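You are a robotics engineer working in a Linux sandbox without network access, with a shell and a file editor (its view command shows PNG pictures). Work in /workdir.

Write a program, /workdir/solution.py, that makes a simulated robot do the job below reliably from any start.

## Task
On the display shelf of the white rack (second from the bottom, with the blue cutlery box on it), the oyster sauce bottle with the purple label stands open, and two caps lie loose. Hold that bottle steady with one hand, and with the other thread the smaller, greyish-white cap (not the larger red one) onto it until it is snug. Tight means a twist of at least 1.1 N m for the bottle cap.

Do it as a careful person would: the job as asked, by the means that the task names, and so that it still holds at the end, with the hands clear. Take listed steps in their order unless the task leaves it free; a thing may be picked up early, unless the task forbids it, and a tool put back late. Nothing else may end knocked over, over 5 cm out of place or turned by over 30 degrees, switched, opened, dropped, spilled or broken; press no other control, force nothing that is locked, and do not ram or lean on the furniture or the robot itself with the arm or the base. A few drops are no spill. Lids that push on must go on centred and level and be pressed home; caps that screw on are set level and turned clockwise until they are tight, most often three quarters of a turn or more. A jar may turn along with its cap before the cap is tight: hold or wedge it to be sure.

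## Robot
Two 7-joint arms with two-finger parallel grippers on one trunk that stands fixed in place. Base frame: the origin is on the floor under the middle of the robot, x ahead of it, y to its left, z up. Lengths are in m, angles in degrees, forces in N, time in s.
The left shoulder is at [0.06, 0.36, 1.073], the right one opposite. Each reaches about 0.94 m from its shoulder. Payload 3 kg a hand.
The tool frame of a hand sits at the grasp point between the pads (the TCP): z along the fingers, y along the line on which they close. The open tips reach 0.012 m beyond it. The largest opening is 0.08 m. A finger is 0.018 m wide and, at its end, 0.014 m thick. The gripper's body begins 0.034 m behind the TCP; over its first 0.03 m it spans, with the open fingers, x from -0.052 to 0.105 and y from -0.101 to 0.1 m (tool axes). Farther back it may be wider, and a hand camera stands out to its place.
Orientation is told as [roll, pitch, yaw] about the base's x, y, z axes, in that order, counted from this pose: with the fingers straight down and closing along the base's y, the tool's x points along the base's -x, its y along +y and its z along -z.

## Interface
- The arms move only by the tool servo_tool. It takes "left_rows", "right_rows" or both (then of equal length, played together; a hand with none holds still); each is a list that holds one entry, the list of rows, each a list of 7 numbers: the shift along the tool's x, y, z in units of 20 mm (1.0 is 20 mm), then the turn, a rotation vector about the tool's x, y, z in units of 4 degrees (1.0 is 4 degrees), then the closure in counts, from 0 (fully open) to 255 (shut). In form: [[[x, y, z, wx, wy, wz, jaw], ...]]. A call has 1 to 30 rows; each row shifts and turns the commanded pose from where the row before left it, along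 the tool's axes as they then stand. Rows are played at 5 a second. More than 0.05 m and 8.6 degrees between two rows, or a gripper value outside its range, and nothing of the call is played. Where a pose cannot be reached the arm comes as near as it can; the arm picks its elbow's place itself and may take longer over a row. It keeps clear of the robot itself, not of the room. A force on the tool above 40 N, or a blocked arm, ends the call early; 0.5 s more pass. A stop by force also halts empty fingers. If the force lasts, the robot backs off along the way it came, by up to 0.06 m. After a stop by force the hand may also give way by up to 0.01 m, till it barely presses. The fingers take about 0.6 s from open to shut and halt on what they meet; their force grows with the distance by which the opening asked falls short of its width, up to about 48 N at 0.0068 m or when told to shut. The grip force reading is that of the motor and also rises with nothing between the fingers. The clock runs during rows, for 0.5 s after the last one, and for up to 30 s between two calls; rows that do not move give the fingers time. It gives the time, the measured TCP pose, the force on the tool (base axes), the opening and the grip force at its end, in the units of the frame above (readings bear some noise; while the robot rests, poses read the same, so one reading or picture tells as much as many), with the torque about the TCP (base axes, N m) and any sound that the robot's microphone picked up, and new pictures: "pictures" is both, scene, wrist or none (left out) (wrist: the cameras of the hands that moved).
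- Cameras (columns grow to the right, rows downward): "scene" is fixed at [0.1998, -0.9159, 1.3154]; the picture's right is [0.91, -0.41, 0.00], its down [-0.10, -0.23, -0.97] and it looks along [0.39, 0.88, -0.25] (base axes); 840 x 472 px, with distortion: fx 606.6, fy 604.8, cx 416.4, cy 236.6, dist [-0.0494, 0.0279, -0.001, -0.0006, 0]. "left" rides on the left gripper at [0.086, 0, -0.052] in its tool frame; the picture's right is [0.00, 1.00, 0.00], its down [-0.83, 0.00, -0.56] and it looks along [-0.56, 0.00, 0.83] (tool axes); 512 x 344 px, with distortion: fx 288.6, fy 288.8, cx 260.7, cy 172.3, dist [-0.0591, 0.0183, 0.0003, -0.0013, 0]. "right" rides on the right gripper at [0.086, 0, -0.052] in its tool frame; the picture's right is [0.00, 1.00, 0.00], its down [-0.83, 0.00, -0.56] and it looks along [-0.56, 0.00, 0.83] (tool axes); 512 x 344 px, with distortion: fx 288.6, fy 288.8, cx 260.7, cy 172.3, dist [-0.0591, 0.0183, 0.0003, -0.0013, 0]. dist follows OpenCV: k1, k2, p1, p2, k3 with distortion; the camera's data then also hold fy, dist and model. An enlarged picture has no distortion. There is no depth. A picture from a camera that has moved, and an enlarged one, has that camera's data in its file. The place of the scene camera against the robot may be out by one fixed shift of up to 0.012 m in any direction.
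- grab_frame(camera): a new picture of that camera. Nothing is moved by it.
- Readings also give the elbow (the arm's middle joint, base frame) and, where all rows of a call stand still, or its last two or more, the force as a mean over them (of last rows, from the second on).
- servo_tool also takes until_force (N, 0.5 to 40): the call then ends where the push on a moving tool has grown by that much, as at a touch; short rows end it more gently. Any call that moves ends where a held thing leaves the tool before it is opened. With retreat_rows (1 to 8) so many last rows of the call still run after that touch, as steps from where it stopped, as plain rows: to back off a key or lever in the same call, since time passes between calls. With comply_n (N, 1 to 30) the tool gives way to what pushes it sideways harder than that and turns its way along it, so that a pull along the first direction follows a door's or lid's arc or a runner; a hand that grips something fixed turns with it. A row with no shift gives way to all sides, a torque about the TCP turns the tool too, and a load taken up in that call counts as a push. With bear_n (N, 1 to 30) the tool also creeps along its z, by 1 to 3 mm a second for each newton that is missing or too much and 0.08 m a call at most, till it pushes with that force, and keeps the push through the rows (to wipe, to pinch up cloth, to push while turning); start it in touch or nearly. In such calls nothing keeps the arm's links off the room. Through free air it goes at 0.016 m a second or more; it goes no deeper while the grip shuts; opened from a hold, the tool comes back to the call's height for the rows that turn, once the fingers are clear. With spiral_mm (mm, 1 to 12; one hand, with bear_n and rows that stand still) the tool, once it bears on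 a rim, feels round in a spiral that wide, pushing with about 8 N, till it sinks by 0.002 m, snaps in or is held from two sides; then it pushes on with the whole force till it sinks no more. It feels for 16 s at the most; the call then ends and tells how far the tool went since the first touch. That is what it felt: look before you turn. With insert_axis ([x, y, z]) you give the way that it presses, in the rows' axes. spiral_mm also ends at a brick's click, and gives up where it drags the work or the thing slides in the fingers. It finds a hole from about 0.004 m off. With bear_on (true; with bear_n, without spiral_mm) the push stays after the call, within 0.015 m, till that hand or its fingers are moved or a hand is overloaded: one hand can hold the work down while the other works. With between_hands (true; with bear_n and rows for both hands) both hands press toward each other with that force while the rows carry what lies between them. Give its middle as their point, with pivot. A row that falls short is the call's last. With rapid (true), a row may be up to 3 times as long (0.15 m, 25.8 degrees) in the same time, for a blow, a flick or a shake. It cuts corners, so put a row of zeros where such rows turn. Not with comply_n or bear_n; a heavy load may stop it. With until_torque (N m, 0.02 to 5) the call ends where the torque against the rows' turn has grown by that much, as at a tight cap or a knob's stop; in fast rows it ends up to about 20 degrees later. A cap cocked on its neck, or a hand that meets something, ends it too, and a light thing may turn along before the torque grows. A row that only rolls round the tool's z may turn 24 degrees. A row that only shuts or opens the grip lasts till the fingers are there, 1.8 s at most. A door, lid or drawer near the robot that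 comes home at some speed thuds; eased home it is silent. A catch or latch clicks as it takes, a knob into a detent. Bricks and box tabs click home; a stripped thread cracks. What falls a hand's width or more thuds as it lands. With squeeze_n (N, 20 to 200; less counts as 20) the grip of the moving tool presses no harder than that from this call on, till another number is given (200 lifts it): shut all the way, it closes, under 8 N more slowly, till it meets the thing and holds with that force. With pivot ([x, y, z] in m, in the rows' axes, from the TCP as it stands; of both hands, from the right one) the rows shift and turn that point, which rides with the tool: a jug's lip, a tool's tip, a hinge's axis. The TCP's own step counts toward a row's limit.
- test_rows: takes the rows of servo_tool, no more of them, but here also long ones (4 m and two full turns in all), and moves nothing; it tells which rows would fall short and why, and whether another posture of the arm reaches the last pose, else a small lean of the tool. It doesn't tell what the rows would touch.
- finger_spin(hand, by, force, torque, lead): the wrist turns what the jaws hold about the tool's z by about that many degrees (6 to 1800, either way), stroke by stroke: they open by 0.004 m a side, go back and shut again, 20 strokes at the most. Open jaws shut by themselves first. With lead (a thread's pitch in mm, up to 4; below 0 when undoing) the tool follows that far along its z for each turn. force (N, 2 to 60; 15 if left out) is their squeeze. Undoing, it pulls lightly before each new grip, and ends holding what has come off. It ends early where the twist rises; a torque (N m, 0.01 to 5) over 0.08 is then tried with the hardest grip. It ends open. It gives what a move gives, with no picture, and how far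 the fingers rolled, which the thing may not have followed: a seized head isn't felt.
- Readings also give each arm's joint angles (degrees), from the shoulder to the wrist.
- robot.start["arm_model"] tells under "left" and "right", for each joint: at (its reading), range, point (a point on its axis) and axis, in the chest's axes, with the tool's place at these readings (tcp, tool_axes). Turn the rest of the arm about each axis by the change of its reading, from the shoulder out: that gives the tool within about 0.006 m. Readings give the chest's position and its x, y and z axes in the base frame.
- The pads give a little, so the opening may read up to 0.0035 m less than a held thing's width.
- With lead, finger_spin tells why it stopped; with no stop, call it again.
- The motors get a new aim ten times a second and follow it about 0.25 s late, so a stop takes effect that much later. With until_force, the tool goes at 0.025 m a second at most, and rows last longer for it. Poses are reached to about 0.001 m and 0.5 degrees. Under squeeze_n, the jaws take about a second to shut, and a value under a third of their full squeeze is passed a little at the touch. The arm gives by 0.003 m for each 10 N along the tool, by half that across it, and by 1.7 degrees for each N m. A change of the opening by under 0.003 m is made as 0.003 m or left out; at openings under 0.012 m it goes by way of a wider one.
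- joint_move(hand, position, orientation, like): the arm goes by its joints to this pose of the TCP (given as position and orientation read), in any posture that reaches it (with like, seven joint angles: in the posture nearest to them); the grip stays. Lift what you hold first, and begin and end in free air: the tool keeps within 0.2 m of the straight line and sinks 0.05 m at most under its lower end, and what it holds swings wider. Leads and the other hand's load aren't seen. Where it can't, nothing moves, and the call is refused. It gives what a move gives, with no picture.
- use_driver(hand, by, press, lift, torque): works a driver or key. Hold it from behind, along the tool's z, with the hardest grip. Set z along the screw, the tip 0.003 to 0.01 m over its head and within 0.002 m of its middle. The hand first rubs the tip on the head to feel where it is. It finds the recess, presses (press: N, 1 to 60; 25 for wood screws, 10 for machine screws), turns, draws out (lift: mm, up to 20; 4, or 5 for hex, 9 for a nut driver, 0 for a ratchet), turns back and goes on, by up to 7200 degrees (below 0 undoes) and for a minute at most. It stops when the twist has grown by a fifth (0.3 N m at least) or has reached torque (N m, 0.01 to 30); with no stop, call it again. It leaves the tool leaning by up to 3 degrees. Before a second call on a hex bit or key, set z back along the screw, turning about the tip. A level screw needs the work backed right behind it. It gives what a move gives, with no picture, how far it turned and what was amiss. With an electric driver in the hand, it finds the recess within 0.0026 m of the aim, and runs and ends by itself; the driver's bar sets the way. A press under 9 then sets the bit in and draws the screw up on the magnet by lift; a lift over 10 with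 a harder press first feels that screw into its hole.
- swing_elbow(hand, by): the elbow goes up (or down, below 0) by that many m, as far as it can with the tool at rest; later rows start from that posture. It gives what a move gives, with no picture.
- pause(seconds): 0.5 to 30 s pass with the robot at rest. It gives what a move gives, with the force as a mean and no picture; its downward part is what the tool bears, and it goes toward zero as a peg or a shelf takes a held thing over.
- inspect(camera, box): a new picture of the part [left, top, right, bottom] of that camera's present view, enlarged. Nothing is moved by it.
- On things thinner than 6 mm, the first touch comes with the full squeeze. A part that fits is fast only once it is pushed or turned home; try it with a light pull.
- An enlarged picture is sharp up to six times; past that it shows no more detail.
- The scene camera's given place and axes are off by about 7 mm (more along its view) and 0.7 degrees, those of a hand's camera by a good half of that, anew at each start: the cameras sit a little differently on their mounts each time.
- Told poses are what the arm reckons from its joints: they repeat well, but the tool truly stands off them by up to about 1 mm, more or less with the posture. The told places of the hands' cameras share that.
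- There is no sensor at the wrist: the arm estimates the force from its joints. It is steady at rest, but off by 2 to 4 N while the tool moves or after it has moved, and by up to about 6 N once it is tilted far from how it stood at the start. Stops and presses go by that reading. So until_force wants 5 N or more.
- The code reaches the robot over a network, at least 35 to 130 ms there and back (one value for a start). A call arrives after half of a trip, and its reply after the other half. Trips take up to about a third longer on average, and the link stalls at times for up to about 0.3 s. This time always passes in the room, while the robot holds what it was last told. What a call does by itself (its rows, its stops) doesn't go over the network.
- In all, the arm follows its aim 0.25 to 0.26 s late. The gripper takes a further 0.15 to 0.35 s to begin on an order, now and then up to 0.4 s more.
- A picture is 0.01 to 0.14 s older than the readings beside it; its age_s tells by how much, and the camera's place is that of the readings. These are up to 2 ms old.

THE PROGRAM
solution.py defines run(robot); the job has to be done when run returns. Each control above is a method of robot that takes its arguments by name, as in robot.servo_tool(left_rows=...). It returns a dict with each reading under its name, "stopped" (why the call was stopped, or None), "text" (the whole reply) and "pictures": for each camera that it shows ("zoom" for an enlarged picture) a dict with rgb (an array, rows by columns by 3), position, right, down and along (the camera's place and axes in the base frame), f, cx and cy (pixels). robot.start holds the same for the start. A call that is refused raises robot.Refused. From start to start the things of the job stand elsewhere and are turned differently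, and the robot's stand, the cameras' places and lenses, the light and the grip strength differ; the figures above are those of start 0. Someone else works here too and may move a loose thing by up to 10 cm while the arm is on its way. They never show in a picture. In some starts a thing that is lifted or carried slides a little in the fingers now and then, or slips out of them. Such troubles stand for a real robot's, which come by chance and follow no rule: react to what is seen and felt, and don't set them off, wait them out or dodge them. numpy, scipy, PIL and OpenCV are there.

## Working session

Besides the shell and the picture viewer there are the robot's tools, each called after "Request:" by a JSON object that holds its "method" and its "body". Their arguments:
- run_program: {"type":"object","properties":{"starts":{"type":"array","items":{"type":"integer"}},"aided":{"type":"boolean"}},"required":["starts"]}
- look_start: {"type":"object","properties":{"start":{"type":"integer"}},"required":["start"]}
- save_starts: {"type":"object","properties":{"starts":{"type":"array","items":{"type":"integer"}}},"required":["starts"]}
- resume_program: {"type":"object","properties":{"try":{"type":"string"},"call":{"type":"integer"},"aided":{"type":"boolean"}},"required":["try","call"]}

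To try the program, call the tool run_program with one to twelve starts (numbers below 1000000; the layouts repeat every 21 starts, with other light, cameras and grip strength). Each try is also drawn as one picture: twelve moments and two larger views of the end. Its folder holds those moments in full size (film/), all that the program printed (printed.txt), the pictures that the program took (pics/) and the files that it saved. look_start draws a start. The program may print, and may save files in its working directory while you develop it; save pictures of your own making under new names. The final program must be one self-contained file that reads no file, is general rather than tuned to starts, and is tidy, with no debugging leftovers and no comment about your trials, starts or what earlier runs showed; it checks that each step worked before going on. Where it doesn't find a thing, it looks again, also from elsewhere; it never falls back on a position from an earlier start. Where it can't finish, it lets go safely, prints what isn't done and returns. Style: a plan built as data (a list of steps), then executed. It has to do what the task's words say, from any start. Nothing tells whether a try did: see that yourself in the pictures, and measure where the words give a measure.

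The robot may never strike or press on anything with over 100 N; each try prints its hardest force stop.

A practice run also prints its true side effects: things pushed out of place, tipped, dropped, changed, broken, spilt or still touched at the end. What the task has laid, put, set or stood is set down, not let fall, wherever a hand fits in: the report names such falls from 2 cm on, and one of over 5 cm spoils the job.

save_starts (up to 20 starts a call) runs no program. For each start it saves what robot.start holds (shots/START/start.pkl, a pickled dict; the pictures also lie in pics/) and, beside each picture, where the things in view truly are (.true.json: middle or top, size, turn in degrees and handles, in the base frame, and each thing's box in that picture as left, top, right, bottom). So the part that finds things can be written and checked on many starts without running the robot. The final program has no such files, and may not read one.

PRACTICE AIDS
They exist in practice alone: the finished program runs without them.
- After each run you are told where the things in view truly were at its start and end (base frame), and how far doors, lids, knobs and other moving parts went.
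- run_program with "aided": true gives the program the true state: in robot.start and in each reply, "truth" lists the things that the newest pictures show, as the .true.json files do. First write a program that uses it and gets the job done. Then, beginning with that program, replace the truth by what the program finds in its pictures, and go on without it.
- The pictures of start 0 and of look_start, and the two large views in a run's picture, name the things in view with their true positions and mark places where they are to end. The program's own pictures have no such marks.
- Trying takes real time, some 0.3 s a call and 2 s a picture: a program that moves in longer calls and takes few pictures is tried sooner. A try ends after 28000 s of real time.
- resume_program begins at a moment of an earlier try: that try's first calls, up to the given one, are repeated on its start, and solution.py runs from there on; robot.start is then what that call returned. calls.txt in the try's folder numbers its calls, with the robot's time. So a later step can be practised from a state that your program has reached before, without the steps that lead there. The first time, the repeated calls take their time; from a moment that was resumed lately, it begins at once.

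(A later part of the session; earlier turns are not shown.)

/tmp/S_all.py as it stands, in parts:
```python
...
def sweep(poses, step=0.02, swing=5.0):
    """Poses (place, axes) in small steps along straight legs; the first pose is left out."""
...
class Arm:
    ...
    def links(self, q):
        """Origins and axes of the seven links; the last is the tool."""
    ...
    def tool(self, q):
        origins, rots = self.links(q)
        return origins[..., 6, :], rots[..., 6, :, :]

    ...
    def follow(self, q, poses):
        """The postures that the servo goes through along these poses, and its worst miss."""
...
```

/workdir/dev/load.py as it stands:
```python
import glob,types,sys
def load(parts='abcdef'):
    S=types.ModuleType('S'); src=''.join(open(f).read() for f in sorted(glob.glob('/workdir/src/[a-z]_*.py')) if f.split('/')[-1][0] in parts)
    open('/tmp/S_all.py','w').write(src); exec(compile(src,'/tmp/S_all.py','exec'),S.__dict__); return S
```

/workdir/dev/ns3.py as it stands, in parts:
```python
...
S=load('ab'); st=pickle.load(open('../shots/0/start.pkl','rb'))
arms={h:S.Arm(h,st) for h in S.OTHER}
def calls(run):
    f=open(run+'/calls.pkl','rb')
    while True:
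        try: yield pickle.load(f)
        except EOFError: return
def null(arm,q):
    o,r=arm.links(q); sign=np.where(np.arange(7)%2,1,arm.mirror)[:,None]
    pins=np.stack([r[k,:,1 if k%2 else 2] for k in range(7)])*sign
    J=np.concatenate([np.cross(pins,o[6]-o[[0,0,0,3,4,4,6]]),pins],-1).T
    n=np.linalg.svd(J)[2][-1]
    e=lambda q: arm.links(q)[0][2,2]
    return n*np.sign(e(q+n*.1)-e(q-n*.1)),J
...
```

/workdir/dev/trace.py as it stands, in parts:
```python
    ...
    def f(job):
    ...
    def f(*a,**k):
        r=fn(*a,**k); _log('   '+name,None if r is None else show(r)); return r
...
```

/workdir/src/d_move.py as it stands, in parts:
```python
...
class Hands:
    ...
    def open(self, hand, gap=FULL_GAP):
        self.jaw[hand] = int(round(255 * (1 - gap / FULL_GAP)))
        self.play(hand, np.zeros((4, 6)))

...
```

```bash
cd /workdir/dev; cat > ns4.py <<'E'
from ns3 import *
D=[]
for run in sorted(glob.glob('../runs/'+sys.argv[1])):
    for n,c,a,b,af,stp in calls(run):
        if c!='servo_tool' or stp: continue
        h='left' if 'left_rows' in a else 'right'; arm=arms[h]
        q0,q1=b[h][0],af[h][0]; rows=np.array(a[h+'_rows'][0])
        if np.abs(rows[:,5].sum()*4)>150 or len(a)>1: continue
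        tr,_=arm.follow(q0,S.sweep([arm.tool(q0),arm.tool(q1)],0.01,3))
        d=q1-tr[-1]; nv,_=null(arm,q1)
        D.append((run[-7:],n,h,rows,q0,q1,d@nv,nv))
pickle.dump(D,open('/tmp/ns.pkl','wb')); print(len(D))
dev=np.array([d[6] for d in D]); print(np.histogram(np.abs(dev),[0,.3,.6,1,1.5,2,3,5,8,15,99]))
for r,n,h,rows,q0,q1,d,nv in D:
    if abs(d)>2:
        arm=arms[h]; m=np.minimum(q1-arm.low,arm.high-q1); 
        print(r,n,h[0],len(rows),'%.0fmm %.0fdeg'%(np.linalg.norm(rows[:,:3].sum(0))*20,np.linalg.norm(rows[:,3:6].sum(0))*4),q0.round().astype(int),q1.round().astype(int),'dev %.1f'%d,(nv*d).round().astype(int),'m%d %.0f'%(m.argmin()+1,m.min()))
E
python3 ns4.py '027*'
```

```text
1368
(array([888, 110,  87,  58,  73,  66,  45,  32,   3,   6]), array([ 0. ,  0.3,  0.6,  1. ,  1.5,  2. ,  3. ,  5. ,  8. , 15. , 99. ]))
start50 63 l 3 48mm 11deg [ -31   58   60  108  -82   -4 -163] [ -24   61   59   93 -112    3 -124] dev 8.7 [ 3 -3 -4 -1 -1 -3  5] m6 36
start50 83 l 3 48mm 11deg [ -24   61   59   93 -113    3 -124] [ -31   59   61  107  -85   -3 -160] dev -19.5 [ -5   8   8  -1 -11   8   4] m6 30
start50 176 l 3 51mm 0deg [  28   46  -13   93   14  -18 -180] [  26   55  -15   77   13  -10 -177] dev 2.0 [ 0  0  0  0 -1  0  1] m6 23
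start50 183 l 7 126mm 13deg [  25   54  -14   77    9   -9 -175] [  24   44   -3   95   -2  -18 -177] dev -3.8 [ 1  0 -1  0 -2  0  3] m6 14
start50 184 l 8 159mm 18deg [  24   44   -3   95   -2  -18 -177] [  19   38   14  107  -10  -23 -183] dev -7.5 [-2  0  3  0  4  0 -5] m6 10
start50 186 l 5 80mm 16deg [  -1   34   36  122  -39  -26 -178] [ -15   43   52  123  -64  -19 -172] dev 2.9 [ 1  0 -1  0 -2  0  2] m6 14
start50 187 l 3 58mm 2deg [ -15   43   52  123  -64  -19 -172] [ -21   34   57  133  -64  -22 -170] dev -2.0 [-1  0  1  0  1  0 -1] m6 10
start50 194 l 6 101mm 0deg [ -21   34   57  133  -64  -22 -170] [ -50   40   73  144  -79  -17 -168] dev -19.1 [ -5   7   5   3   8   7 -12] m6 16
start50 281 l 3 0mm 55deg [ 72  14 -24 109   8  59   7] [ 80  16 -32 110  10  59  61] dev -3.5 [ 2  0 -2  0  1  0 -1] m7 58
start50 302 l 3 0mm 54deg [ 72  15 -24 109   7  60   8] [ 80  16 -32 109  10  60  60] dev -2.7 [ 2  0 -2  0  1  0  0] m7 58
start50 323 l 3 0mm 54deg [ 72  14 -24 109   8  59   7] [ 79  16 -32 109  10  59  60] dev -2.6 [ 2  0 -2  0  1  0  0] m7 59
start50 347 l 7 0mm 93deg [  63    9  -14  105    3   66 -184] [ 65   9 -17 105   3  66 -91] dev 5.0 [-3  0  4  0 -1  0  0] m4 69
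start50 349 l 7 0mm 93deg [ 65   9 -17 105   3  66 -91] [ 73  10 -25 105   4  66   1] dev -3.2 [ 2  0 -2  0  0  0  0] m4 69
start50 357 l 7 0mm 92deg [  58    9   -9  105    2   66 -182] [ 66   9 -17 105   3  66 -90] dev -2.5 [ 2  0 -2  0  0  0  0] m4 69
start50 382 l 5 81mm 16deg [ -19   46   59  126  -51  -15 -187] [  -6   36   42  124  -35  -24 -184] dev 2.5 [ 1  0 -1  0 -1  0  2] m6 9
start50 384 l 8 158mm 18deg [  17   38   17  107   -5  -23 -189] [  21   43    3   96    3  -18 -184] dev 4.5 [ 1  0 -1  0 -3  0  3] m6 15
start50 385 l 7 127mm 14deg [  21   43    3   96    3  -18 -184] [  26   54  -15   77   12   -9 -177] dev 3.6 [ 0  0  0  0 -3  0  2] m6 24
start50 386 l 3 45mm 0deg [  26   54  -15   77   12   -9 -177] [  25   65  -17   56   16    1 -178] dev -5.0 [ 1  0 -1  0  4  0 -3] m7 31
start50 392 l 10 100mm 0deg [  24   67  -17   54   15    1 -177] [  28   47  -13   94   12  -19 -178] dev -4.4 [ 1  0 -1  0 -3  0  3] m6 14
start51 52 r 4 56mm 17deg [ 89  72 -84 116 143  98  73] [ 89  70 -81 116 147  81  76] dev 4.2 [-1 -3  1  0 -2 -1 -2] m5 17
start51 68 r 3 51mm 0deg [ 58  78 -79 111 158  38  92] [ 49  77 -76  98 156  33  92] dev 5.8 [-1 -3  2  0  0 -1 -4] m5 8
start51 71 r 5 40mm 0deg [ 47  77 -75  95 155  32  93] [ 39  76 -72  84 151  27  93] dev 5.5 [-1 -3  3 -1  0 -1 -3] m5 13
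start56 82 r 3 55mm 8deg [  96   55  -61  116   32   -9 -150] [  95   59  -64  116   38   -4 -151] dev -5.7 [ 0  1  0 -1  4  0 -4] m6 28
start56 91 r 5 40mm 0deg [  79   68  -67  103   37    6 -143] [  72   70  -66   96   38    6 -145] dev -2.6 [ 0  1  0  0  2  0 -1] m2 29
start56 98 r 9 161mm 27deg [  86   71  -63   83   33    8 -145] [  85   46  -38  102   18  -16 -163] dev -5.6 [ 1  0 -1  0 -4  0  4] m6 17
start56 99 r 7 122mm 15deg [  85   46  -38  102   18  -16 -163] [  83   39  -24  109   13  -22 -171] dev 7.8 [-2  0  3  0  4  0 -5] m6 11
start56 100 r 5 95mm 12deg [  83   39  -24  109   13  -22 -171] [  82   38  -17  108    3  -23 -170] dev -2.3 [ 1  0 -1  0 -1  0  2] m6 10
start56 101 r 7 134mm 19deg [  82   38  -17  108    3  -23 -170] [  45   18   17  119  -43  -19 -153] dev -3.2 [ 1  0 -2  0 -2  0  2] m6 14
start56 113 r 4 80mm 0deg [ 88  -2 -32 144  -1  38 -46] [ 92  12 -33 144  15  26 -58] dev -7.1 [ 5  1 -4  0  3  0 -2] m4 30
start56 118 r 5 0mm 90deg [ 65  50 -26  86  26  49 -74] [ 74  56 -39  85  40  54   9] dev 2.1 [-1 -1  1  0 -1  0  1] m2 43
start56 124 r 5 0mm 90deg [ 74  56 -39  85  40  54   9] [ 65  50 -26  87  26  49 -75] dev -2.1 [ 1  0 -1  0  1  0 -1] m2 49
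start56 129 r 4 80mm 1deg [ 91  12 -32 145  14  25 -58] [ 92  -2 -35 144  -1  38 -46] dev 2.4 [-2  0  2  0  0  0  0] m4 30
start56 131 r 4 80mm 0deg [ 92  -2 -35 144  -1  38 -46] [ 93  12 -34 144  16  26 -58] dev -3.8 [ 3  0 -2  0  1  0 -1] m4 30
start56 140 r 14 268mm 0deg [ 66  46 -27  90  25  51 -74] [ 90  12 -32 145  14  26 -58] dev 3.4 [-2  0  2  0 -1  0  1] m4 29
start56 141 r 4 79mm 1deg [ 90  12 -32 145  14  26 -58] [ 91  -2 -35 144  -1  37 -46] dev 2.6 [-2  0  2  0  0  0  0] m4 30
start56 143 r 4 80mm 0deg [ 90  -1 -33 143   0  38 -27] [ 93  13 -34 144  16  26 -38] dev -7.0 [ 5  1 -4  0  3  0 -2] m4 30
start56 148 r 5 0mm 90deg [ 64  51 -25  86  26  49 -54] [ 75  57 -41  84  42  55  29] dev -2.2 [ 1  1 -1  0  1  1 -1] m2 42
start56 159 r 4 79mm 0deg [ 93  13 -34 144  16  26 -39] [ 95  -1 -38 144  -2  38 -26] dev 2.5 [-2  0  2  0  0  0  0] m4 30
start56 169 r 2 37mm 0deg [ 65  51 -26  86  26  49 -54] [ 67  47 -28  88  26  52 -54] dev -2.1 [ 1  0 -1  0  1  0 -1] m2 52
start56 171 r 5 81mm 0deg [ 94  13 -34 144  16  26 -39] [ 95  -1 -38 143  -2  38 -26] dev 2.8 [-2  0  2  0  0  0  0] m4 31
start56 173 r 5 81mm 0deg [ 95  -1 -38 143  -1  38 -26] [ 95  14 -36 144  18  26 -40] dev -3.6 [ 2  0 -2  0  1  0 -1] m4 30
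start56 189 r 5 82mm 1deg [ 96  14 -36 144  18  26 -40] [ 98  -1 -41 143  -1  38 -26] dev 2.9 [-2  0  2  0  0  0  0] m4 31
start56 191 r 4 80mm 0deg [ 98  -1 -41 143  -1  37 -26] [ 93  13 -34 143  17  27 -40] dev 2.0 [-1  0  1  0 -1  0  1] m4 31
start56 200 r 14 275mm 0deg [ 66  48 -28  86  26  52 -54] [ 95  13 -35 144  18  27 -41] dev -2.4 [ 2  0 -1  0  1  0 -1] m4 30
start56 201 r 5 80mm 1deg [ 95  13 -35 144  18  27 -41] [ 97  -1 -40 143  -1  38 -26] dev 2.8 [-2  0  2  0  0  0  0] m4 31
start56 203 r 5 80mm 0deg [ 81 -24 -41 162 -25  39 -22] [ 90  -4 -49 164 -10  19 -33] dev 2.5 [-2  0  2  0  1  0  0] m4 10
start56 218 r 18 357mm 1deg [ 69  50 -32  85  29  54 -55] [ 93  -4 -51 164 -10  19 -33] dev 2.2 [-1  0  2  0  0  0  0] m4 10
start56 221 r 5 80mm 0deg [ 81 -24 -42 162 -25  39 -22] [ 90  -4 -49 164 -11  20 -33] dev 2.5 [-2  0  2  0  1  0  0] m4 10
start56 230 r 18 357mm 1deg [ 68  49 -31  86  29  53 -55] [ 91  -4 -50 164 -11  20 -32] dev 2.0 [-1  0  1  0  0  0  0] m4 10
start56 231 r 5 80mm 1deg [ 91  -4 -50 164 -11  20 -32] [ 83 -25 -44 162 -27  40 -21] dev -2.7 [ 1 -1 -2  0 -1  0  1] m4 12
start56 233 r 4 80mm 0deg [ 99   0 -42 142   0  38 -27] [ 98  15 -38 142  20  28 -42] dev -3.4 [ 2  0 -2  0  1  0 -1] m4 32
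start56 261 r 5 80mm 0deg [ 94  14 -34 143  18  26 -40] [ 96   0 -39 142   0  38 -27] dev 2.7 [-2  0  2  0  0  0  0] m4 32
start56 263 r 4 80mm 0deg [ 96   0 -39 142   0  38 -27] [ 97  15 -37 142  19  27 -41] dev -5.2 [ 3  1 -3  0  2  0 -1] m4 32
start56 279 r 5 81mm 0deg [ 98  15 -37 142  20  27 -42] [101   0 -43 142   0  38 -27] dev 3.0 [-2  0  2  0  0  0  0] m4 32
start56 281 r 5 80mm 0deg [101   0 -43 142   0  38 -27] [ 96  15 -36 142  18  27 -40] dev 2.2 [-1  0  1  0 -1  0  1] m4 32
start56 291 r 5 81mm 0deg [ 97  15 -37 142  20  27 -41] [100   0 -43 142   0  38 -28] dev 3.0 [-2  0  2  0  0  0  0] m4 32
start56 293 r 5 80mm 0deg [ 82 -23 -41 162 -24  39 -23] [ 92  -4 -49 163  -8  20 -34] dev 2.3 [-2  0  2  0  0  0  0] m4 11
start56 296 r 1 8mm 0deg [ 68  50 -30  83  28  54 -55] [ 69  51 -31  83  30  54 -56] dev -2.5 [ 1  1 -1  0  1  0 -1] m2 48
start56 308 r 18 359mm 1deg [ 69  50 -31  84  29  54 -55] [ 92  -3 -49 163  -7  19 -35] dev 2.8 [-2  0  2  0  1  0  0] m4 11
start56 309 r 5 81mm 0deg [ 92  -3 -49 163  -7  19 -35] [ 84 -24 -43 161 -26  40 -22] dev -2.8 [ 2 -1 -2  0 -1  0  1] m4 13
start56 311 r 4 80mm 0deg [ 82 -23 -42 161 -24  39 -22] [ 91  -4 -49 164  -9  19 -34] dev 2.2 [-1  0  2  0  0  0  0] m4 10
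start56 320 r 19 361mm 0deg [ 68  50 -30  83  28  54 -54] [ 91  -4 -49 164 -10  18 -33] dev 3.1 [-2  0  2  0  1  0  0] m4 10
start56 321 r 4 80mm 1deg [ 91  -4 -49 164 -10  18 -33] [ 84 -24 -44 161 -26  40 -21] dev -3.8 [ 2 -1 -2  0 -2  0  1] m4 13
start56 323 r 4 80mm 0deg [100   1 -42 141   2  39 -28] [ 98  16 -37 141  21  28 -42] dev -2.5 [ 2  0 -1  0  1  0 -1] m4 33
start56 327 r 4 30mm 1deg [ 67  51 -29  82  28  54 -54] [ 67  54 -29  82  30  52 -55] dev -2.1 [ 1  0 -1  0  1  0 -1] m2 45
start56 328 r 5 0mm 90deg [ 67  54 -29  82  30  52 -55] [ 76  59 -41  81  43  56  30] dev 2.1 [-1 -1  1  0 -1 -1  1] m2 40
start56 338 r 14 276mm 1deg [ 68  50 -29  83  27  54 -54] [ 98  15 -37 141  21  28 -43] dev -2.3 [ 1  0 -1  0  1  0 -1] m4 33
start56 339 r 4 79mm 1deg [ 98  15 -37 141  21  28 -43] [101   1 -44 141   1  38 -28] dev 3.1 [-2  0  2  0  0  0  0] m4 33
start56 343 r 3 21mm 0deg [ 67  50 -29  82  28  55 -54] [ 68  53 -30  82  30  53 -55] dev -2.4 [ 1  0 -1  0  1  0 -1] m2 46
start56 351 r 4 80mm 1deg [ 98  15 -38 141  21  28 -43] [102   1 -44 141   1  39 -28] dev 3.0 [-2  0  2  0  0  0  0] m4 33
start57 140 l 3 46mm 5deg [  34   37   24  112  -18  -24 -184] [  32   37   24  111  -14  -24 -187] dev -4.5 [-1  0  2  0  2  0 -3] m6 9
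start57 154 l 3 50mm 0deg [  85   56  -51  104   52  -10 -175] [  79   62  -53   94   49   -4 -172] dev 2.3 [ 0  0  0  0 -2  0  1] m6 28
start57 160 l 3 46mm 0deg [  72   67  -55   80   47    3 -168] [  78   62  -54   92   51   -2 -174] dev -3.4 [ 0  1  0  0  3  0 -2] m6 31
start57 161 l 7 132mm 24deg [  78   62  -54   92   51   -2 -174] [  60   42  -17  100   28  -20 -188] dev 4.5 [ 1  0 -2  0 -3  0  3] m6 13
start57 162 l 4 73mm 9deg [  60   42  -17  100   28  -20 -188] [  57   42   -9   99   19  -20 -187] dev 2.3 [ 0  0 -1  0 -1  0  2] m6 13
start57 163 l 5 87mm 21deg [  57   42   -9   99   19  -20 -187] [  33   37   18  109  -15  -24 -183] dev 3.1 [ 1  0 -1  0 -2  0  2] m6 10
start57 166 l 7 137mm 14deg [  36   38   25  110  -24  -23 -180] [  35   37   15  108  -19  -24 -177] dev 3.8 [ 1  0 -2  0 -2  0  3] m6 9
start57 167 l 5 88mm 22deg [  35   37   15  108  -19  -24 -177] [  60   42  -14  100   12  -20 -178] dev -2.7 [ 1  0 -1  0 -2  0  2] m6 13
start57 168 l 4 72mm 9deg [  60   42  -14  100   12  -20 -178] [  63   43  -22  101   17  -20 -175] dev -2.1 [ 0  0 -1  0 -1  0  1] m6 14
start57 169 l 7 131mm 24deg [  63   43  -22  101   17  -20 -175] [  78   60  -54   93   44   -3 -168] dev -7.5 [ 1  1 -1 -1  6  1 -5] m6 30
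start58 78 r 8 154mm 8deg [ -38   78   76  106 -141    8 -119] [ -60   79   78  133 -146    6 -122] dev -5.7 [-1  2  0  1  3  1 -4] m5 18
start58 105 r 4 0mm 0deg [ 55  48 -34  95  35  47  30] [ 56  49 -36  95  36  48  29] dev -2.4 [ 1  1 -1  0  1  1 -1] m2 50
start58 231 r 6 50mm 0deg [ -55   69   81  138 -145   -4 -118] [ -47   72   80  134 -140    1 -122] dev -5.9 [ 0  1  0  1  3  1 -5] m5 24
start59 80 l 5 80mm 0deg [ 69 -15 -43 155 -17  37 -28] [ 74   4 -45 156   7  21 -45] dev 2.4 [-2  0  2  0  0  0  0] m4 18
start59 93 l 2 31mm 0deg [ 52  49 -28  91  29  48 -56] [ 54  46 -31  91  29  51 -56] dev -2.2 [ 1  0 -1  0  1  0 -1] m2 53
start59 95 l 15 285mm 0deg [ 55  45 -31  93  28  50 -56] [ 74   4 -45 156   7  21 -45] dev 4.6 [-3  0  3  0 -1  0  1] m4 18
start59 96 l 5 80mm 0deg [ 74   4 -45 156   7  21 -45] [ 72 -16 -46 155 -19  38 -26] dev -3.3 [ 2 -1 -2  0 -1  0  1] m4 19
start59 250 l 15 282mm 1deg [ 54  44 -30  94  28  49 -56] [ 73   4 -44 156   7  21 -46] dev 3.6 [-3  0  2  0 -1  0  0] m4 18
start59 251 l 5 80mm 1deg [ 73   4 -44 156   7  21 -46] [ 71 -15 -45 155 -18  38 -27] dev -3.5 [ 2 -1 -2  0 -1  0  1] m4 19
start59 269 l 4 77mm 1deg [ 78  15 -32 140  17  28 -38] [ 80   2 -37 140   2  39 -26] dev 2.3 [-2  0  2  0  0  0  0] m4 34
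start60 96 r 3 59mm 5deg [-53  85  82 120  10  -3  81] [-51  86  81 112   8  -1  83] dev -2.3 [ 0  0  0  0 -2  0  1] m2 13
start60 103 r 4 39mm 0deg [-36  86  80  90  10   2  84] [-28  87  79  80   7   5  87] dev -3.1 [ 0  1  0  0 -2  0  2] m2 12
start60 107 r 9 170mm 4deg [-37  85  80  91   8   2  86] [-5 86 75 54 10 11 90] dev 2.9 [ 0 -1 -1  0  2  0 -1] m2 13
start60 108 r 8 153mm 4deg [-5 86 75 54 10 11 90] [ 9 87 75 54 13 -6 89] dev 2.2 [ 0  0  0  0  2  0 -1] m2 12
start60 112 r 11 210mm 31deg [-46  86  84 146  11 -14  78] [-23  80  85 136   8   4  84] dev -4.8 [ 0  1  0  0 -4  0  3] m2 19
start60 150 r 7 0mm 93deg [ 88  11 -23 104   5  66  93] [ 79  10 -13 103   3  66   2] dev 4.5 [-3  0  3  0 -1  0  0] m4 71
start60 154 r 7 0mm 94deg [ 74  10  -7 104   1  66 -91] [  69   10   -3  104    1   66 -184] dev -2.2 [ 1  0 -2  0  0  0  0] m7 25
start60 180 r 3 0mm 4deg [ 70  14  -3 108   2  60 -88] [ 73  14  -7 108   3  60 -84] dev -4.6 [ 3  0 -3  0  1  0 -1] m4 66
start60 187 r 3 0mm 50deg [ 74  14  -7 108   3  59 -76] [  68   14   -1  108    1   59 -124] dev 2.5 [-2  0  2  0  0  0  0] m4 66
start60 202 r 3 0mm 4deg [ 70  14  -4 108   2  59 -80] [ 74  14  -8 108   3  59 -76] dev -4.9 [ 3  0 -4  0  1  0 -1] m4 66
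start60 208 r 3 0mm 54deg [ 74  14  -8 108   3  59 -71] [  67   14   -1  108    1   60 -124] dev 2.8 [-2  0  2  0 -1  0  0] m4 66
start60 221 r 3 0mm 4deg [ 70  14  -3 108   1  59 -87] [ 73  14  -7 108   2  59 -84] dev -5.2 [ 3  0 -4  0  1  0 -1] m4 66
start60 229 r 3 0mm 54deg [ 74  14  -8 108   3  60 -71] [  67   14   -1  108    0   60 -124] dev 2.7 [-2  0  2  0 -1  0  0] m4 66
start60 242 r 3 0mm 4deg [ 69  14  -3 108   1  59 -88] [ 73  14  -7 108   2  59 -85] dev -5.3 [ 3  0 -4  0  1  0 -1] m4 66
start60 250 r 3 0mm 54deg [ 74  14  -8 108   3  59 -71] [  67   14    0  108    0   59 -124] dev 2.8 [-2  0  2  0 -1  0  0] m4 66
start60 262 r 3 0mm 4deg [ 69  14  -2 108   2  59 -92] [ 72  14  -6 108   2  59 -89] dev -4.2 [ 3  0 -3  0  1  0 -1] m4 66
start60 274 r 7 0mm 93deg [ 84  11 -19 103   4  67  94] [ 75  10  -9 104   2  66   2] dev 4.2 [-3  0  3  0 -1  0  0] m4 70
start60 278 r 7 0mm 94deg [ 71  10  -4 103   0  67 -91] [  66   10    0  103    0   67 -185] dev 2.6 [ 2  0 -2  0  0  0  0] m7 24
start60 300 r 11 211mm 30deg [-23  81  85 136   4   4  88] [-47  84  83 147   5 -14  84] dev -2.1 [ 0  0  0  0  2  0 -1] m2 15
start60 304 r 8 153mm 4deg [ 9 86 74 54 14 -6 90] [-5 86 75 54  9 12 91] dev -4.3 [ 0  1  1  0 -3  0  2] m2 13
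start60 314 r 21 414mm 31deg [-47  85  81 102  10   1  83] [-48  86  84 147  12 -14  77] dev -4.5 [ 0  0  1  0  3  0 -3] m2 13
start60 315 r 11 212mm 31deg [-48  86  84 147  12 -14  77] [-23  80  85 135   9   5  84] dev -5.8 [ 0  1  0  0 -4  0  3] m2 19
start61 57 r 3 58mm 1deg [ -57   71   84  140 -153    4 -108] [ -63   71   79  139 -143   -3 -123] dev -17.7 [ -1   2  -2   2  11   2 -14] m5 21
start61 64 r 3 50mm 10deg [ -60   75   75  116 -140    1 -123] [ -59   83   79  112 -143   13 -121] dev -2.0 [ 0  1  0  0  1  1 -2] m2 16
start61 66 r 3 49mm 10deg [ -59   83   79  112 -143   13 -121] [ -55   86   82  107 -149   23 -115] dev 2.9 [ 0 -2 -1  0 -1 -1  2] m2 13
start61 68 r 3 45mm 11deg [ -55   86   82  107 -149   23 -115] [ -49   83   80  102 -154   32 -101] dev 11.3 [ 1 -7 -4 -1  0 -3  8] m5 10
start61 70 r 3 45mm 11deg [ -49   83   80  102 -154   32 -101] [ -41   79   77   94 -155   41  -92] dev 8.4 [ 1 -5 -4 -1  1 -2  5] m5 9
start61 72 r 3 51mm 0deg [ -41   79   77   94 -155   41  -92] [ -32   79   73   78 -150   34  -95] dev 5.5 [ 1 -3 -3  0  1 -1  3] m5 14
start61 75 r 5 40mm 0deg [ -30   80   73   75 -150   33  -96] [ -20   82   69   57 -142   25 -102] dev 5.9 [ 1 -2 -4 -1  2 -1  3] m2 17
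start61 80 r 6 118mm 16deg [ -30   73   69   82 -148   29  -90] [ -50   70   75  105 -157   17  -90] dev -3.2 [ 0  1  1  0  1  1 -2] m5 7
start61 81 r 8 147mm 31deg [ -50   70   75  105 -157   17  -90] [ -60   69   72  118 -142  -10 -121] dev -34.7 [ -1   0  -3   4  23   1 -25] m5 22
start61 83 r 9 172mm 4deg [ -66   66   72  129 -144  -17 -122] [ -59   76   82  143 -142    8 -124] dev -5.7 [ 0  2  0  1  3  1 -4] m5 22
start61 114 r 15 280mm 1deg [ 34  38 -10  97   8  46 -45] [ 36   2 -11 157   2  21 -41] dev 3.4 [-2  0  2  0  0  0  0] m4 17
start61 115 r 5 80mm 1deg [ 36   2 -11 157   2  21 -41] [ 38 -12 -14 156  -5  36 -36] dev -4.6 [ 3  0 -3  0 -1  0  1] m4 18
start61 269 r 6 50mm 0deg [ -77   67   83  150 -149   -6 -118] [ -68   71   83  147 -144    0 -121] dev -5.4 [ 0  1 -1  1  3  1 -4] m5 20
start61 270 r 5 50mm 0deg [ -68   71   83  147 -144    0 -121] [ -58   74   82  142 -141    5 -123] dev -3.6 [ 0  1  0  0  2  1 -3] m5 23
start61 279 r 8 147mm 31deg [ -60   68   72  119 -137  -11 -125] [ -55   86   82  108 -148   24 -115] dev 2.3 [ 0 -1 -1  0  0 -1  2] m2 13
start61 280 r 6 118mm 16deg [ -55   86   82  108 -148   24 -115] [ -33   81   77   84 -150   33 -100] dev 16.8 [ 2 -9 -8 -2  3 -4  9] m5 14
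start61 281 r 3 52mm 6deg [ -33   81   77   84 -150   33 -100] [ -31   78   74   77 -148   33  -97] dev 5.9 [ 1 -3 -3 -1  1 -2  3] m5 16
start61 282 r 3 45mm 0deg [ -31   78   74   77 -148   33  -97] [ -20   81   70   58 -140   26 -104] dev 5.4 [ 1 -2 -4 -1  2 -1  2] m2 18
start61 290 r 5 88mm 23deg [ -37   68   69   93 -151   37  -82] [ -50   68   74  104 -160   16  -86] dev -2.9 [ 0  1  1  0  1  0 -2] m5 4
start61 291 r 8 147mm 31deg [ -50   68   74  104 -160   16  -86] [ -60   69   72  117 -143  -11 -119] dev -37.2 [ -1  -1  -4   4  25   0 -27] m5 21
start61 293 r 9 175mm 4deg [ -67   65   73  128 -146  -17 -120] [ -58   75   82  142 -143    6 -122] dev -5.0 [ 0  1  0  1  3  1 -4] m5 21
start62 77 r 14 279mm 0deg [ -48   50   64  130  -75   28 -165] [  -7   79   60   56  -57   53 -195] dev 2.0 [ 0 -1 -1  0  1  0  0] m7 14
start62 82 r 3 20mm 0deg [  -7   81   58   56  -58   50 -195] [  -8   80   60   58  -60   52 -194] dev -3.2 [-1  1  2  0 -2  1  0] m7 15
start62 118 r 11 215mm 1deg [ 16  56  10  66 -10  59  45] [  8  22  14 127  -9  32  46] dev -2.4 [-2  0  1  0 -1  0  1] m4 47
start62 131 r 7 0mm 94deg [ 98   6 -60 113   6  64   2] [ 87   5 -49 113   4  64 -90] dev 6.9 [-5  0  5  0 -1  0  0] m4 61
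start62 133 r 7 0mm 95deg [ 87   5 -49 113   4  64 -90] [  86    4  -48  113    4   64 -185] dev -4.1 [ 3  0 -3  0  0  0  0] m7 24
start62 166 r 3 0mm 4deg [  76   10  -38  117    8   57 -147] [  80   10  -42  117    9   57 -144] dev -4.9 [ 3  1 -3  0  1  0 -1] m4 57
start62 174 r 3 0mm 48deg [  80   10  -43  117    9   57 -131] [  74    9  -36  117    8   57 -178] dev 3.7 [-2  0  3  0 -1  0  0] m7 30
start62 179 r 3 0mm 4deg [  74    9  -36  117    8   57 -174] [  77   10  -39  117    8   57 -170] dev -4.2 [ 3  0 -3  0  1  0 -1] m7 39
start62 190 r 3 0mm 4deg [  78   10  -40  117    9   57 -131] [  82   10  -44  117   10   57 -128] dev -4.7 [ 3  1 -3  0  1  0 -1] m4 57
start62 195 r 8 68mm 2deg [  82   11  -44  117   10   58 -126] [  82    4  -44  113    3   64 -121] dev 2.1 [-1  0  2  0  0  0  0] m4 61
start62 198 r 7 0mm 93deg [ 93   5 -55 113   4  64  94] [ 84   4 -45 113   3  64   2] dev 6.3 [-4  0  4  0 -1  0  0] m4 61
start62 200 r 7 0mm 93deg [ 84   4 -45 113   3  64   2] [ 84   4 -46 113   3  64 -91] dev -6.2 [ 4  0 -4  0  1  0  0] m4 61
start62 202 r 7 0mm 94deg [ 84   4 -46 113   3  64 -91] [  76    4  -38  113    2   64 -185] dev 6.6 [-5  0  5  0  0  0  0] m7 24
start62 208 r 7 0mm 93deg [ 90   5 -52 113   4  64  94] [ 88   5 -50 113   4  64   1] dev -3.5 [ 2  0 -2  0  0  0  0] m4 61
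start62 210 r 7 0mm 93deg [ 88   5 -50 113   4  64   1] [ 80   4 -41 113   3  64 -91] dev 6.3 [-4  0  5  0  0  0  0] m4 61
start62 212 r 7 0mm 94deg [ 80   4 -41 113   3  64 -91] [  72    4  -33  113    2   64 -185] dev 6.1 [-4  0  4  0  0  0  0] m7 24
start62 218 r 7 0mm 93deg [ 79   4 -41 113   3  64  95] [ 72   4 -34 113   2  64   2] dev 5.5 [-4  0  4  0  0  0  0] m4 61
start62 220 r 7 0mm 93deg [ 72   4 -34 113   2  64   2] [ 66   3 -27 113   2  64 -91] dev 5.1 [-4  0  4  0  0  0  0] m4 61
start62 222 r 7 0mm 94deg [ 66   3 -27 113   2  64 -91] [  60    3  -21  113    1   64 -185] dev 4.7 [-3  0  3  0  0  0  0] m7 24
```

```bash
cd /workdir/dev; cat > ns5.py <<'E'
from ns3 import *
from scipy import optimize
D=pickle.load(open('/tmp/ns.pkl','rb'))
F=[];Yv=[];I=[]
for k,(r,n,h,rows,q0,q1,d,nv) in enumerate(D):
    arm=arms[h]
    if np.abs(q1-q0).max()<2 or np.abs(q1-q0).max()>45: continue
    if min(abs(q0[1]),abs(q1[1]))<20 or min(q0[5],q1[5])<12: continue
    tr,_=arm.follow(q0,S.sweep([arm.tool(q0),arm.tool(q1)],0.01,3)); dq=tr[-1]-q0
    qm=(q0+q1)/2; nm,_=null(arm,qm); nm*=np.sign(nm@nv)
    mid=(arm.low+arm.high)/2; half=(arm.high-arm.low)/2; x=(qm-mid)/half; marg=half-np.abs(qm-mid)
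    F.append(dict(w=-nm*dq,c=-nm*x*len(rows),b=[-(nm*np.sign(x)*np.maximum(0,m-marg)).sum()*len(rows)/10 for m in (10,15,20,25,30,40)],
       wb=[-(nm*dq*np.maximum(0,m-marg)/m*(dq*x>0)).sum() for m in (15,20,30,40,60)],wa=[-(nm*dq*np.maximum(0,m-marg)/m*(dq*x<0)).sum() for m in (20,40)],
       e=[len(rows)*(arm.links(qm+nm)[0][2,2]-arm.links(qm)[0][2,2])*100, np.linalg.norm(dq)*(arm.links(qm+nm)[0][2,2]-arm.links(qm)[0][2,2])*100])); Yv.append(d); I.append(k)
Yv=np.array(Yv); print(len(Yv),'rms',Yv.std())
np.set_printoptions(precision=2)
for keys in (['w'],['c'],['b'],['wb'],['wb','wa'],['e'],['w','c'],['w','b'],['w','wb'],['w','c','b','wb','wa','e']):
    A=np.array([np.concatenate([f[k] for k in keys]) for f in F]); x=np.linalg.lstsq(A,Yv,rcond=None)[0]; res=Yv-A@x
    print(keys,'%.2f'%res.std(),x)
E
python3 ns5.py
```

```text
152 rms 2.245253103284741
['w'] 1.55 [ -7.25  -7.27  -7.15 -10.12  -7.14  -7.32  -7.9 ]
['c'] 2.03 [ 0.27  1.78 -0.51 -9.21 -0.74  0.41  0.02]
['b'] 1.59 [ 4.91 -5.28  2.83  2.61 -0.54  0.07]
['wb'] 1.62 [-15.25   8.6    3.12   1.69  -0.89]
['wb', 'wa'] 1.57 [-16.42   9.26   2.99   1.49  -0.8  -11.97   0.78]
['e'] 2.15 [-0.66  0.4 ]
['w', 'c'] 1.44 [-6.42 -6.45 -6.32 -9.29 -6.34 -6.5  -7.07  0.41  0.59 -0.25 -4.89 -0.26  1.04  0.5 ]
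['w', 'b'] 1.29 [-5.19 -5.23 -5.19 -7.18 -5.14 -5.24 -5.67  3.25  2.01 -0.08  2.81 -1.25  0.3 ]
['w', 'wb'] 1.34 [-5.4  -5.44 -5.42 -7.29 -5.35 -5.45 -5.81 -4.31  4.34  0.65  2.57 -1.1 ]
['w', 'c', 'b', 'wb', 'wa', 'e'] 1.12 [ -4.47  -4.62  -4.47  -5.66  -4.24  -4.42  -4.68   0.79   4.22   0.02  -0.73  -0.68   0.85   0.75 -10.23  -5.99   2.07   2.75  -0.63  -0.41  14.29  -6.8   -2.19   6.12  -1.85   2.26   1.58  -6.8    0.34]
```

```bash
cd /workdir/dev; cat > ns5.py <<'E'
from ns3 import *
from scipy import optimize
D=pickle.load(open('/tmp/ns.pkl','rb'))
F=[];Yv=[];I=[]
for k,(r,n,h,rows,q0,q1,d,nv) in enumerate(D):
    arm=arms[h]
    if np.abs(q1-q0).max()<2 or np.abs(q1-q0).max()>45: continue
    if min(abs(q0[1]),abs(q1[1]))<20 or min(q0[5],q1[5])<12: continue
    tr,_=arm.follow(q0,S.sweep([arm.tool(q0),arm.tool(q1)],0.01,3)); dq=tr[-1]-q0
    qm=(q0+q1)/2; nm,_=null(arm,qm); nm*=np.sign(nm@nv)
    mid=(arm.low+arm.high)/2; half=(arm.high-arm.low)/2; x=(qm-mid)/half; marg=half-np.abs(qm-mid)
    L=np.linalg.norm(dq)
    F.append(dict(w=-nm*dq,f=-nm*np.tanh(dq/1.5),c=-nm*x*len(rows),
       b=[-(nm*np.sign(x)*np.maximum(0,m-marg)).sum()*len(rows)/10 for m in (15,20,25,30,40)],
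       bl=[-(nm*np.sign(x)*np.maximum(0,m-marg)).sum()*L/10 for m in (15,20,25,30,40)],
       br=[-(nm*np.sign(x)*np.maximum(0,np.abs(x)-m)).sum()*len(rows) for m in (.6,.7,.8,.85,.9)],
       bj=-(nm*np.sign(x)*np.maximum(0,25-marg))*len(rows)/10,
       wb=[-(nm*dq*np.maximum(0,m-marg)/m*(dq*x>0)).sum() for m in (20,30,40,60)],
       )); Yv.append(d); I.append(k)
Yv=np.array(Yv); print(len(Yv),'rms',Yv.std())
np.set_printoptions(precision=2)
for keys in (['f'],['bl'],['br'],['bj'],['f','b'],['f','bl'],['f','br'],['f','bj'],['f','wb'],['f','w'],['f','w','b']):
    A=np.array([np.concatenate([f[k] for k in keys]) for f in F]); x=np.linalg.lstsq(A,Yv,rcond=None)[0]; res=Yv-A@x
    print(keys,'%.2f'%res.std(),x)
for i in np.argsort(-np.abs(res))[:8]: d=D[I[i]]; print(d[0],d[1],d[4].round(),d[5].round(),'%.1f %.1f'%(d[6],res[i]))
E
python3 ns5.py; python3 ns3.py 027_start61 62 82
```

```text
152 rms 2.245253103284741
['f'] 1.84 [  3.45   5.57   3.22 -12.9    2.85   0.79  -1.38]
['bl'] 1.47 [-0.98  0.2   0.76 -0.13  0.01]
['br'] 1.69 [  -5.14    7.99   63.58 -127.24  177.81]
['bj'] 1.28 [ 0.    4.37  0.   -0.14  0.71  0.    4.34]
['f', 'b'] 1.45 [ 1.49  2.25  1.24 -9.6   1.35 -0.45 -1.6  -3.48  0.67  2.92 -0.58  0.07]
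['f', 'bl'] 1.37 [ 1.14  1.92  0.82 -6.89  0.62 -0.56 -1.48 -0.71 -0.09  0.77 -0.16  0.02]
['f', 'br'] 1.51 [  1.75   2.52   1.52 -10.45   1.25  -0.95  -2.07  -4.56   7.77  48.09 -91.82 117.11]
['f', 'bj'] 1.23 [ 0.94  0.96  0.59 -6.56  1.25 -0.11 -0.6   0.    3.94 -0.   -0.03  0.67  0.    4.58]
['f', 'wb'] 1.55 [ 1.48  2.73  1.16 -6.36  0.35 -0.87 -1.66 -1.68  6.83 -0.37 -0.68]
['f', 'w'] 1.39 [ 1.07  4.54  0.37  8.08 -1.03 -1.22 -0.26 -5.3  -5.81 -5.15 -8.85 -5.24 -5.51 -6.22]
['f', 'w', 'b'] 1.23 [ 0.39  2.17  0.07  3.92 -0.76 -1.5  -1.56 -4.69 -5.01 -4.63 -7.1  -4.61 -4.75 -5.12  1.91  0.49  1.7  -0.61  0.18]
start61 68 [ -55.   86.   82.  107. -149.   23. -115.] [ -49.   83.   80.  102. -154.   32. -101.] 11.3 5.1
start51 68 [ 58.  78. -79. 111. 158.  38.  92.] [ 49.  77. -76.  98. 156.  33.  92.] 5.8 3.2
start59 74 [ -38.   46.   85.  133. -146.   18.  -81.] [ -62.   48.   98.  150. -150.   17.  -80.] 0.1 3.1
start61 281 [ -33.   81.   77.   84. -150.   33. -100.] [ -31.   78.   74.   77. -148.   33.  -97.] 5.9 2.9
start61 70 [ -49.   83.   80.  102. -154.   32. -101.] [ -41.   79.   77.   94. -155.   41.  -92.] 8.4 2.8
start62 82 [  -7.   81.   58.   56.  -58.   50. -195.] [  -8.   80.   60.   58.  -60.   52. -194.] -3.2 -2.8
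start56 343 [ 67.  50. -29.  82.  28.  55. -54.] [ 68.  53. -30.  82.  30.  53. -55.] -2.4 -2.6
start50 81 [ -23.   64.   62.   86. -124.   20. -106.] [ -18.   65.   61.   84. -118.   14. -115.] 1.7 2.6
62 r 3 [ -60.2   75.    75.   115.9 -140.     0.8 -122.6] step 11 null dev 0.1 n [ 1 -2  0 -1 -6 -2  8] elbow z 1.134
64 r 3 [ -58.8   83.4   79.   112.3 -143.3   12.8 -121.3] step 12 null dev -2.0 n [ 1 -4 -1 -1 -4 -2  8] elbow z 1.094
66 r 3 [ -54.6   86.    81.5  107.3 -148.6   23.2 -114.8] step 10 null dev 2.9 n [ 1 -6 -2 -1 -2 -3  7] elbow z 1.083
68 r 3 [ -48.8   82.7   80.2  101.6 -154.5   32.1 -101.1] step 14 null dev 11.3 n [ 1 -6 -3 -1  0 -2  7] elbow z 1.099
70 r 3 [ -41.1   79.1   77.    94.3 -154.8   41.   -92.4] step 9 null dev 8.4 n [ 2 -6 -4 -1  2 -2  6] elbow z 1.115
72 r 3 [ -31.7   79.4   73.2   78.  -150.3   33.6  -95.1] step 16 null dev 5.5 n [ 2 -5 -5 -1  2 -2  5] elbow z 1.108
74 r 1 [ -29.8   80.    72.9   75.1 -149.6   32.8  -96.1] step 3 null dev 0.3 n [ 2 -5 -6 -1  2 -2  5] elbow z 1.104
75 r 5 [ -19.5   82.2   68.7   57.  -142.1   25.3 -102. ] step 18 null dev 5.9 n [ 2 -4 -7 -1  3 -2  4] elbow z 1.086
76 r 6 [ -19.4   82.4   68.8   56.7 -142.6   24.9 -101.4] step 1 null dev 0.1 n [ 2 -4 -7 -1  3 -2  4] elbow z 1.085
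77 r 4 [ -19.9   80.4   68.4   58.  -139.4   25.6 -103.4] step 3 null dev 0.8 n [ 2 -4 -7 -1  3 -3  4] elbow z 1.096
78 r 3 [ -29.1   73.2   67.9   76.7 -146.3   31.3  -91. ] step 19 null dev 1.9 n [ 2 -5 -6 -1  2 -3  5] elbow z 1.135
79 r 3 [ -30.1   72.6   69.3   82.  -148.5   29.2  -90.3] step 5 null dev -0.6 n [ 2 -5 -5 -1  1 -3  6] elbow z 1.140
80 r 6 [ -50.5   69.7   74.6  104.8 -157.2   16.8  -89.9] step 23 null dev -3.2 n [ 1 -4 -2 -1 -3 -2  8] elbow z 1.162
81 r 8 [ -60.3   69.1   71.9  118.3 -141.5  -10.5 -121.1] step 31 null dev -34.7 n [ 0  0  1 -1 -7  0  7] elbow z 1.162
82 r 5 [ -66.5   65.5   72.5  129.1 -144.5  -16.7 -122.4] step 11 null dev 0.4 n [ 0 -1 -2  1  7  0 -7] elbow z 1.182
```

```bash
cd /workdir/dev; cat > ns6.py <<'E'
from ns3 import *
D=[]
for run in sorted(glob.glob('../runs/027*')):
    for n,c,a,b,af,stp in calls(run):
        if c!='joint_move' or stp: continue
        h=a['hand']; arm=arms[h]; like=np.array(a['like']); q1=af[h][0]; nv,_=null(arm,like); d=(q1-like)@nv
        if abs(like[1])<15 or abs(like[5])<12: continue
        D.append((run[-7:],n,h,like,q1,d,nv,b[h][0]))
print(len(D),np.histogram([abs(d[5]) for d in D],[0,1,2,3,4,6,8,12,20,99]))
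for r,n,h,like,q1,d,nv,q0 in sorted(D,key=lambda d:-abs(d[5]))[:45]:
    arm=arms[h]; m=np.minimum(like-arm.low,arm.high-like)
    print(r,n,h[0],like.round().astype(int),(q1-like).round().astype(int),'came',np.sign(d)*round((q0-like)@nv),'m',m.round().astype(int))
pickle.dump(D,open('/tmp/jm.pkl','wb'))
E
python3 ns6.py; cat exp9.py | head -40
```

```text
518 (array([211,  90,  60,  44,  67,  31,   9,   4,   1]), array([ 0,  1,  2,  3,  4,  6,  8, 12, 20, 99]))
start57 391 l [  28  -83  -91  152 -147  -20   16] [ -26    9   36   21  220   47 -187] came -7.0 m [136  16  73  22  17  13 103]
start56 50 l [   3  -49  -49  128 -110   18 -180] [-15  12   6  -3  -2 -13  12] came 9.0 m [161  50 115  46  54  51  29]
start57 511 l [ 16 -76 -46 147 -66  25 -42] [-7  6  2  2 12 -7 -8] came 6.0 m [148  23 118  27  98  58 161]
start50 155 l [ -24   25   55  138   29  -16 -170] [ -1   1   3  -2  11  -1 -11] came 20.0 m [140  74 109  36 135  17  39]
start57 292 r [  19  -32  -63  162 -130  -12  -16] [ 2  0  1 -2 -8  0 10] came 15.0 m [145  67 101  12  34  21 135]
start50 18 l [ 90  23 -40 130 114 -18 -65] [ 2  1 -3 -2  8  1 -8] came -1.0 m [ 74  76 124  44  50  15 144]
start51 49 r [ 87  80 -89 107 141 127  68] [-1 -6  3 -1 -7 -4 -4] came 40.0 m [77 19 75 67 23 52 51]
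start57 192 l [  28  -38  -94  159 -146  -13   65] [ 0  1 -2  1  7  0 -9] came 15.0 m [136  61  70  15  18  20  54]
start57 265 l [  29  -35  -98  159 -138  -15   55] [ 0  1 -2  2  6  0 -8] came 20.0 m [135  64  66  15  26  18  64]
start57 91 r [  29  -36  -96  160 -137  -13   55] [-1  1 -1  1  6  0 -8] came 20.0 m [135  63  68  14  27  20  64]
start51 48 r [ 86  68 -85 117 112 123  57] [-1 -6  3  0 -5 -5 -2] came 34.0 m [78 31 79 57 52 56 62]
start56 14 l [  29  -35  -97  159 -138  -15   55] [ 0  1 -1  1  5  0 -7] came 16.0 m [135  64  67  15  26  18  64]
start57 133 l [  -4   33   47  141  -68  -14 -152] [-1  0  2  1  6  1 -6] came -27.0 m [160  66 117  33  96  19  57]
start50 42 r [ 116   28 -101  155  136   22 -115] [-1  4  2  1 -2  3  5] came 21.0 m [48 71 63 19 28 55 94]
start57 15 l [  28  -35  -97  159 -139  -15   55] [-1  1 -1  1  5  0 -6] came 17.0 m [136  64  67  15  25  18  64]
start57 44 l [  73  -35 -125  150   25   84 -151] [-4 -4  3  0 -3 -2  3] came 33.0 m [ 91  64  39  24 139  95  58]
start60 42 r [ 12 -40 -51 158 120  12 -97] [-4  2  4  1 -2  3  4] came 25.0 m [152  59 113  16  44  45 112]
start50 21 l [ 115   27 -100  155  136   22 -115] [-1  4  2  1 -2  3  5] came 19.0 m [49 72 64 19 28 55 94]
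start57 244 r [  34  -29  -64  160  119  -12 -190] [ 0 -1  1  1 -5  0  6] came 26.0 m [130  70 100  14  45  21  19]
start57 135 l [  -9   39   64  135  -52  -18 -185] [ 1 -1 -2 -1 -5  0  5] came 24.0 m [155  60 100  39 112  15  24]
start62 232 r [ 73  36 -73 121  89 109  39] [-2 -4  4  0 -3 -4  0] came 15.0 m [91 63 91 53 75 70 80]
start57 388 l [  28  -38  -94  159 -146  -13   65] [ 0  1 -1  1  5  0 -6] came 20.0 m [136  61  70  15  18  20  54]
start51 47 r [ 85  57 -81 127  82 118  46] [-1 -5  2  0 -3 -4  1] came 26.0 m [79 42 83 47 82 61 73]
start50 142 r [ 93  29 -46 119 146 -19 -95] [-2 -1  2  1 -5  0  5] came 4.0 m [ 71  70 118  55  18  14 114]
start60 80 r [-11  36  62 160 -33 -17   2] [-1  1  2  1  5  0 -5] came 7.0 m [153  63 102  14 131  16 117]
start62 230 r [ 78  21 -71 120  76  91  -1] [-3 -3  4  0 -2 -3  1] came 15.0 m [ 86  78  93  54  88  88 120]
start57 463 l [  29  -35  -98  159 -138  -15   55] [ 0  1 -1  1  4  0 -6] came 28.0 m [135  64  66  15  26  18  64]
start50 371 l [ -37   38   61  148  -49  -13 -163] [ 1 -1 -1 -1 -5  0  5] came 42.0 m [127  61 103  26 115  20  46]
start57 171 l [  73   50  -39   97   45   15 -143] [-2 -1  3  1 -5 -2  3] came -13.0 m [ 91  49 125  77 119  48  66]
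start57 484 r [  30  -34  -99  160 -129  -15   45] [ 0  1 -1  1  5  0 -5] came 24.0 m [134  65  65  14  35  18  74]
start57 239 r [  52   16  -82  158  -21  -15 -167] [ 0  0 -1  0 -5  0  4] came 28.0 m [112  83  82  16 143  18  42]
start57 535 r [  29  -36  -96  160 -137  -13   55] [ 0  1 -1  1  4  0 -5] came 22.0 m [135  63  68  14  27  20  64]
start57 11 l [ 32 -47 -84 161 -56  86  32] [-1  4  1  0  2 -3 -2] came 16.0 m [132  52  80  13 108  93  87]
start50 154 l [ -23   21   52  139   56  -15 -165] [-1  1  1 -1  4 -1 -5] came 11.0 m [141  78 112  35 108  18  44]
start57 188 l [ 23 -44 -88 155 -41  85  60] [-1  4  1  0  3 -3 -3] came 13.0 m [141  55  76  19 123  94  59]
start57 187 l [ 26 -52 -65 154 -34  82  44] [-2  4  2  0  3 -2 -3] came 17.0 m [138  47  99  20 130  97  75]
start56 20 l [  22  -66  -78  159 -131  -18  -84] [ 0 -1  1 -1 -4  1  5] came 16.0 m [142  33  86  15  33  15 125]
start57 289 r [  30  -34  -99  160 -129  -15   45] [-1  1  0  1  4  0 -5] came 15.0 m [134  65  65  14  35  18  74]
start56 10 l [ 33 -46 -84 160 -56  86  32] [-1  4  1  0  2 -3 -2] came 16.0 m [131  53  80  14 108  93  87]
start57 342 r [  29  -36  -96  160 -137  -13   55] [ 0  0 -1  1  4  0 -5] came 15.0 m [135  63  68  14  27  20  64]
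start58 15 l [   5  -15  -15  161  127   14 -145] [-4  0  4  0  0  1  1] came 9.0 m [159  84 149  13  37  47  64]
start50 51 l [  47   40  -20  145   44   15 -134] [-3 -1  2  1 -4 -1  3] came -28.0 m [117  59 144  29 120  48  75]
start56 41 r [  29  -35  -98  159 -138  -15   55] [ 0  1 -1  1  4  0 -5] came 24.0 m [135  64  66  15  26  18  64]
start50 50 l [  70   37  -46  149   74   18 -126] [-3 -2  2  0 -3 -2  2] came -34.0 m [ 94  62 118  25  90  51  83]
start56 9 l [ 26 -53 -62 157 -42  82  19] [-3  3  2  0  2 -2 -2] came 19.0 m [138  46 102  17 122  97 100]
def run(robot):
    out=[dict(robot.start)]
    for cam in ('scene','right','left'):
        out.append(robot.grab_frame(camera=cam))
    out.append(robot.inspect(camera='scene',box=[0,0,560,320]))
    pickle.dump(out,open('state.pkl','wb'))
    print(robot.start['left_joint angles'],robot.start['right_joint angles'],robot.start['left_elbow'])
```

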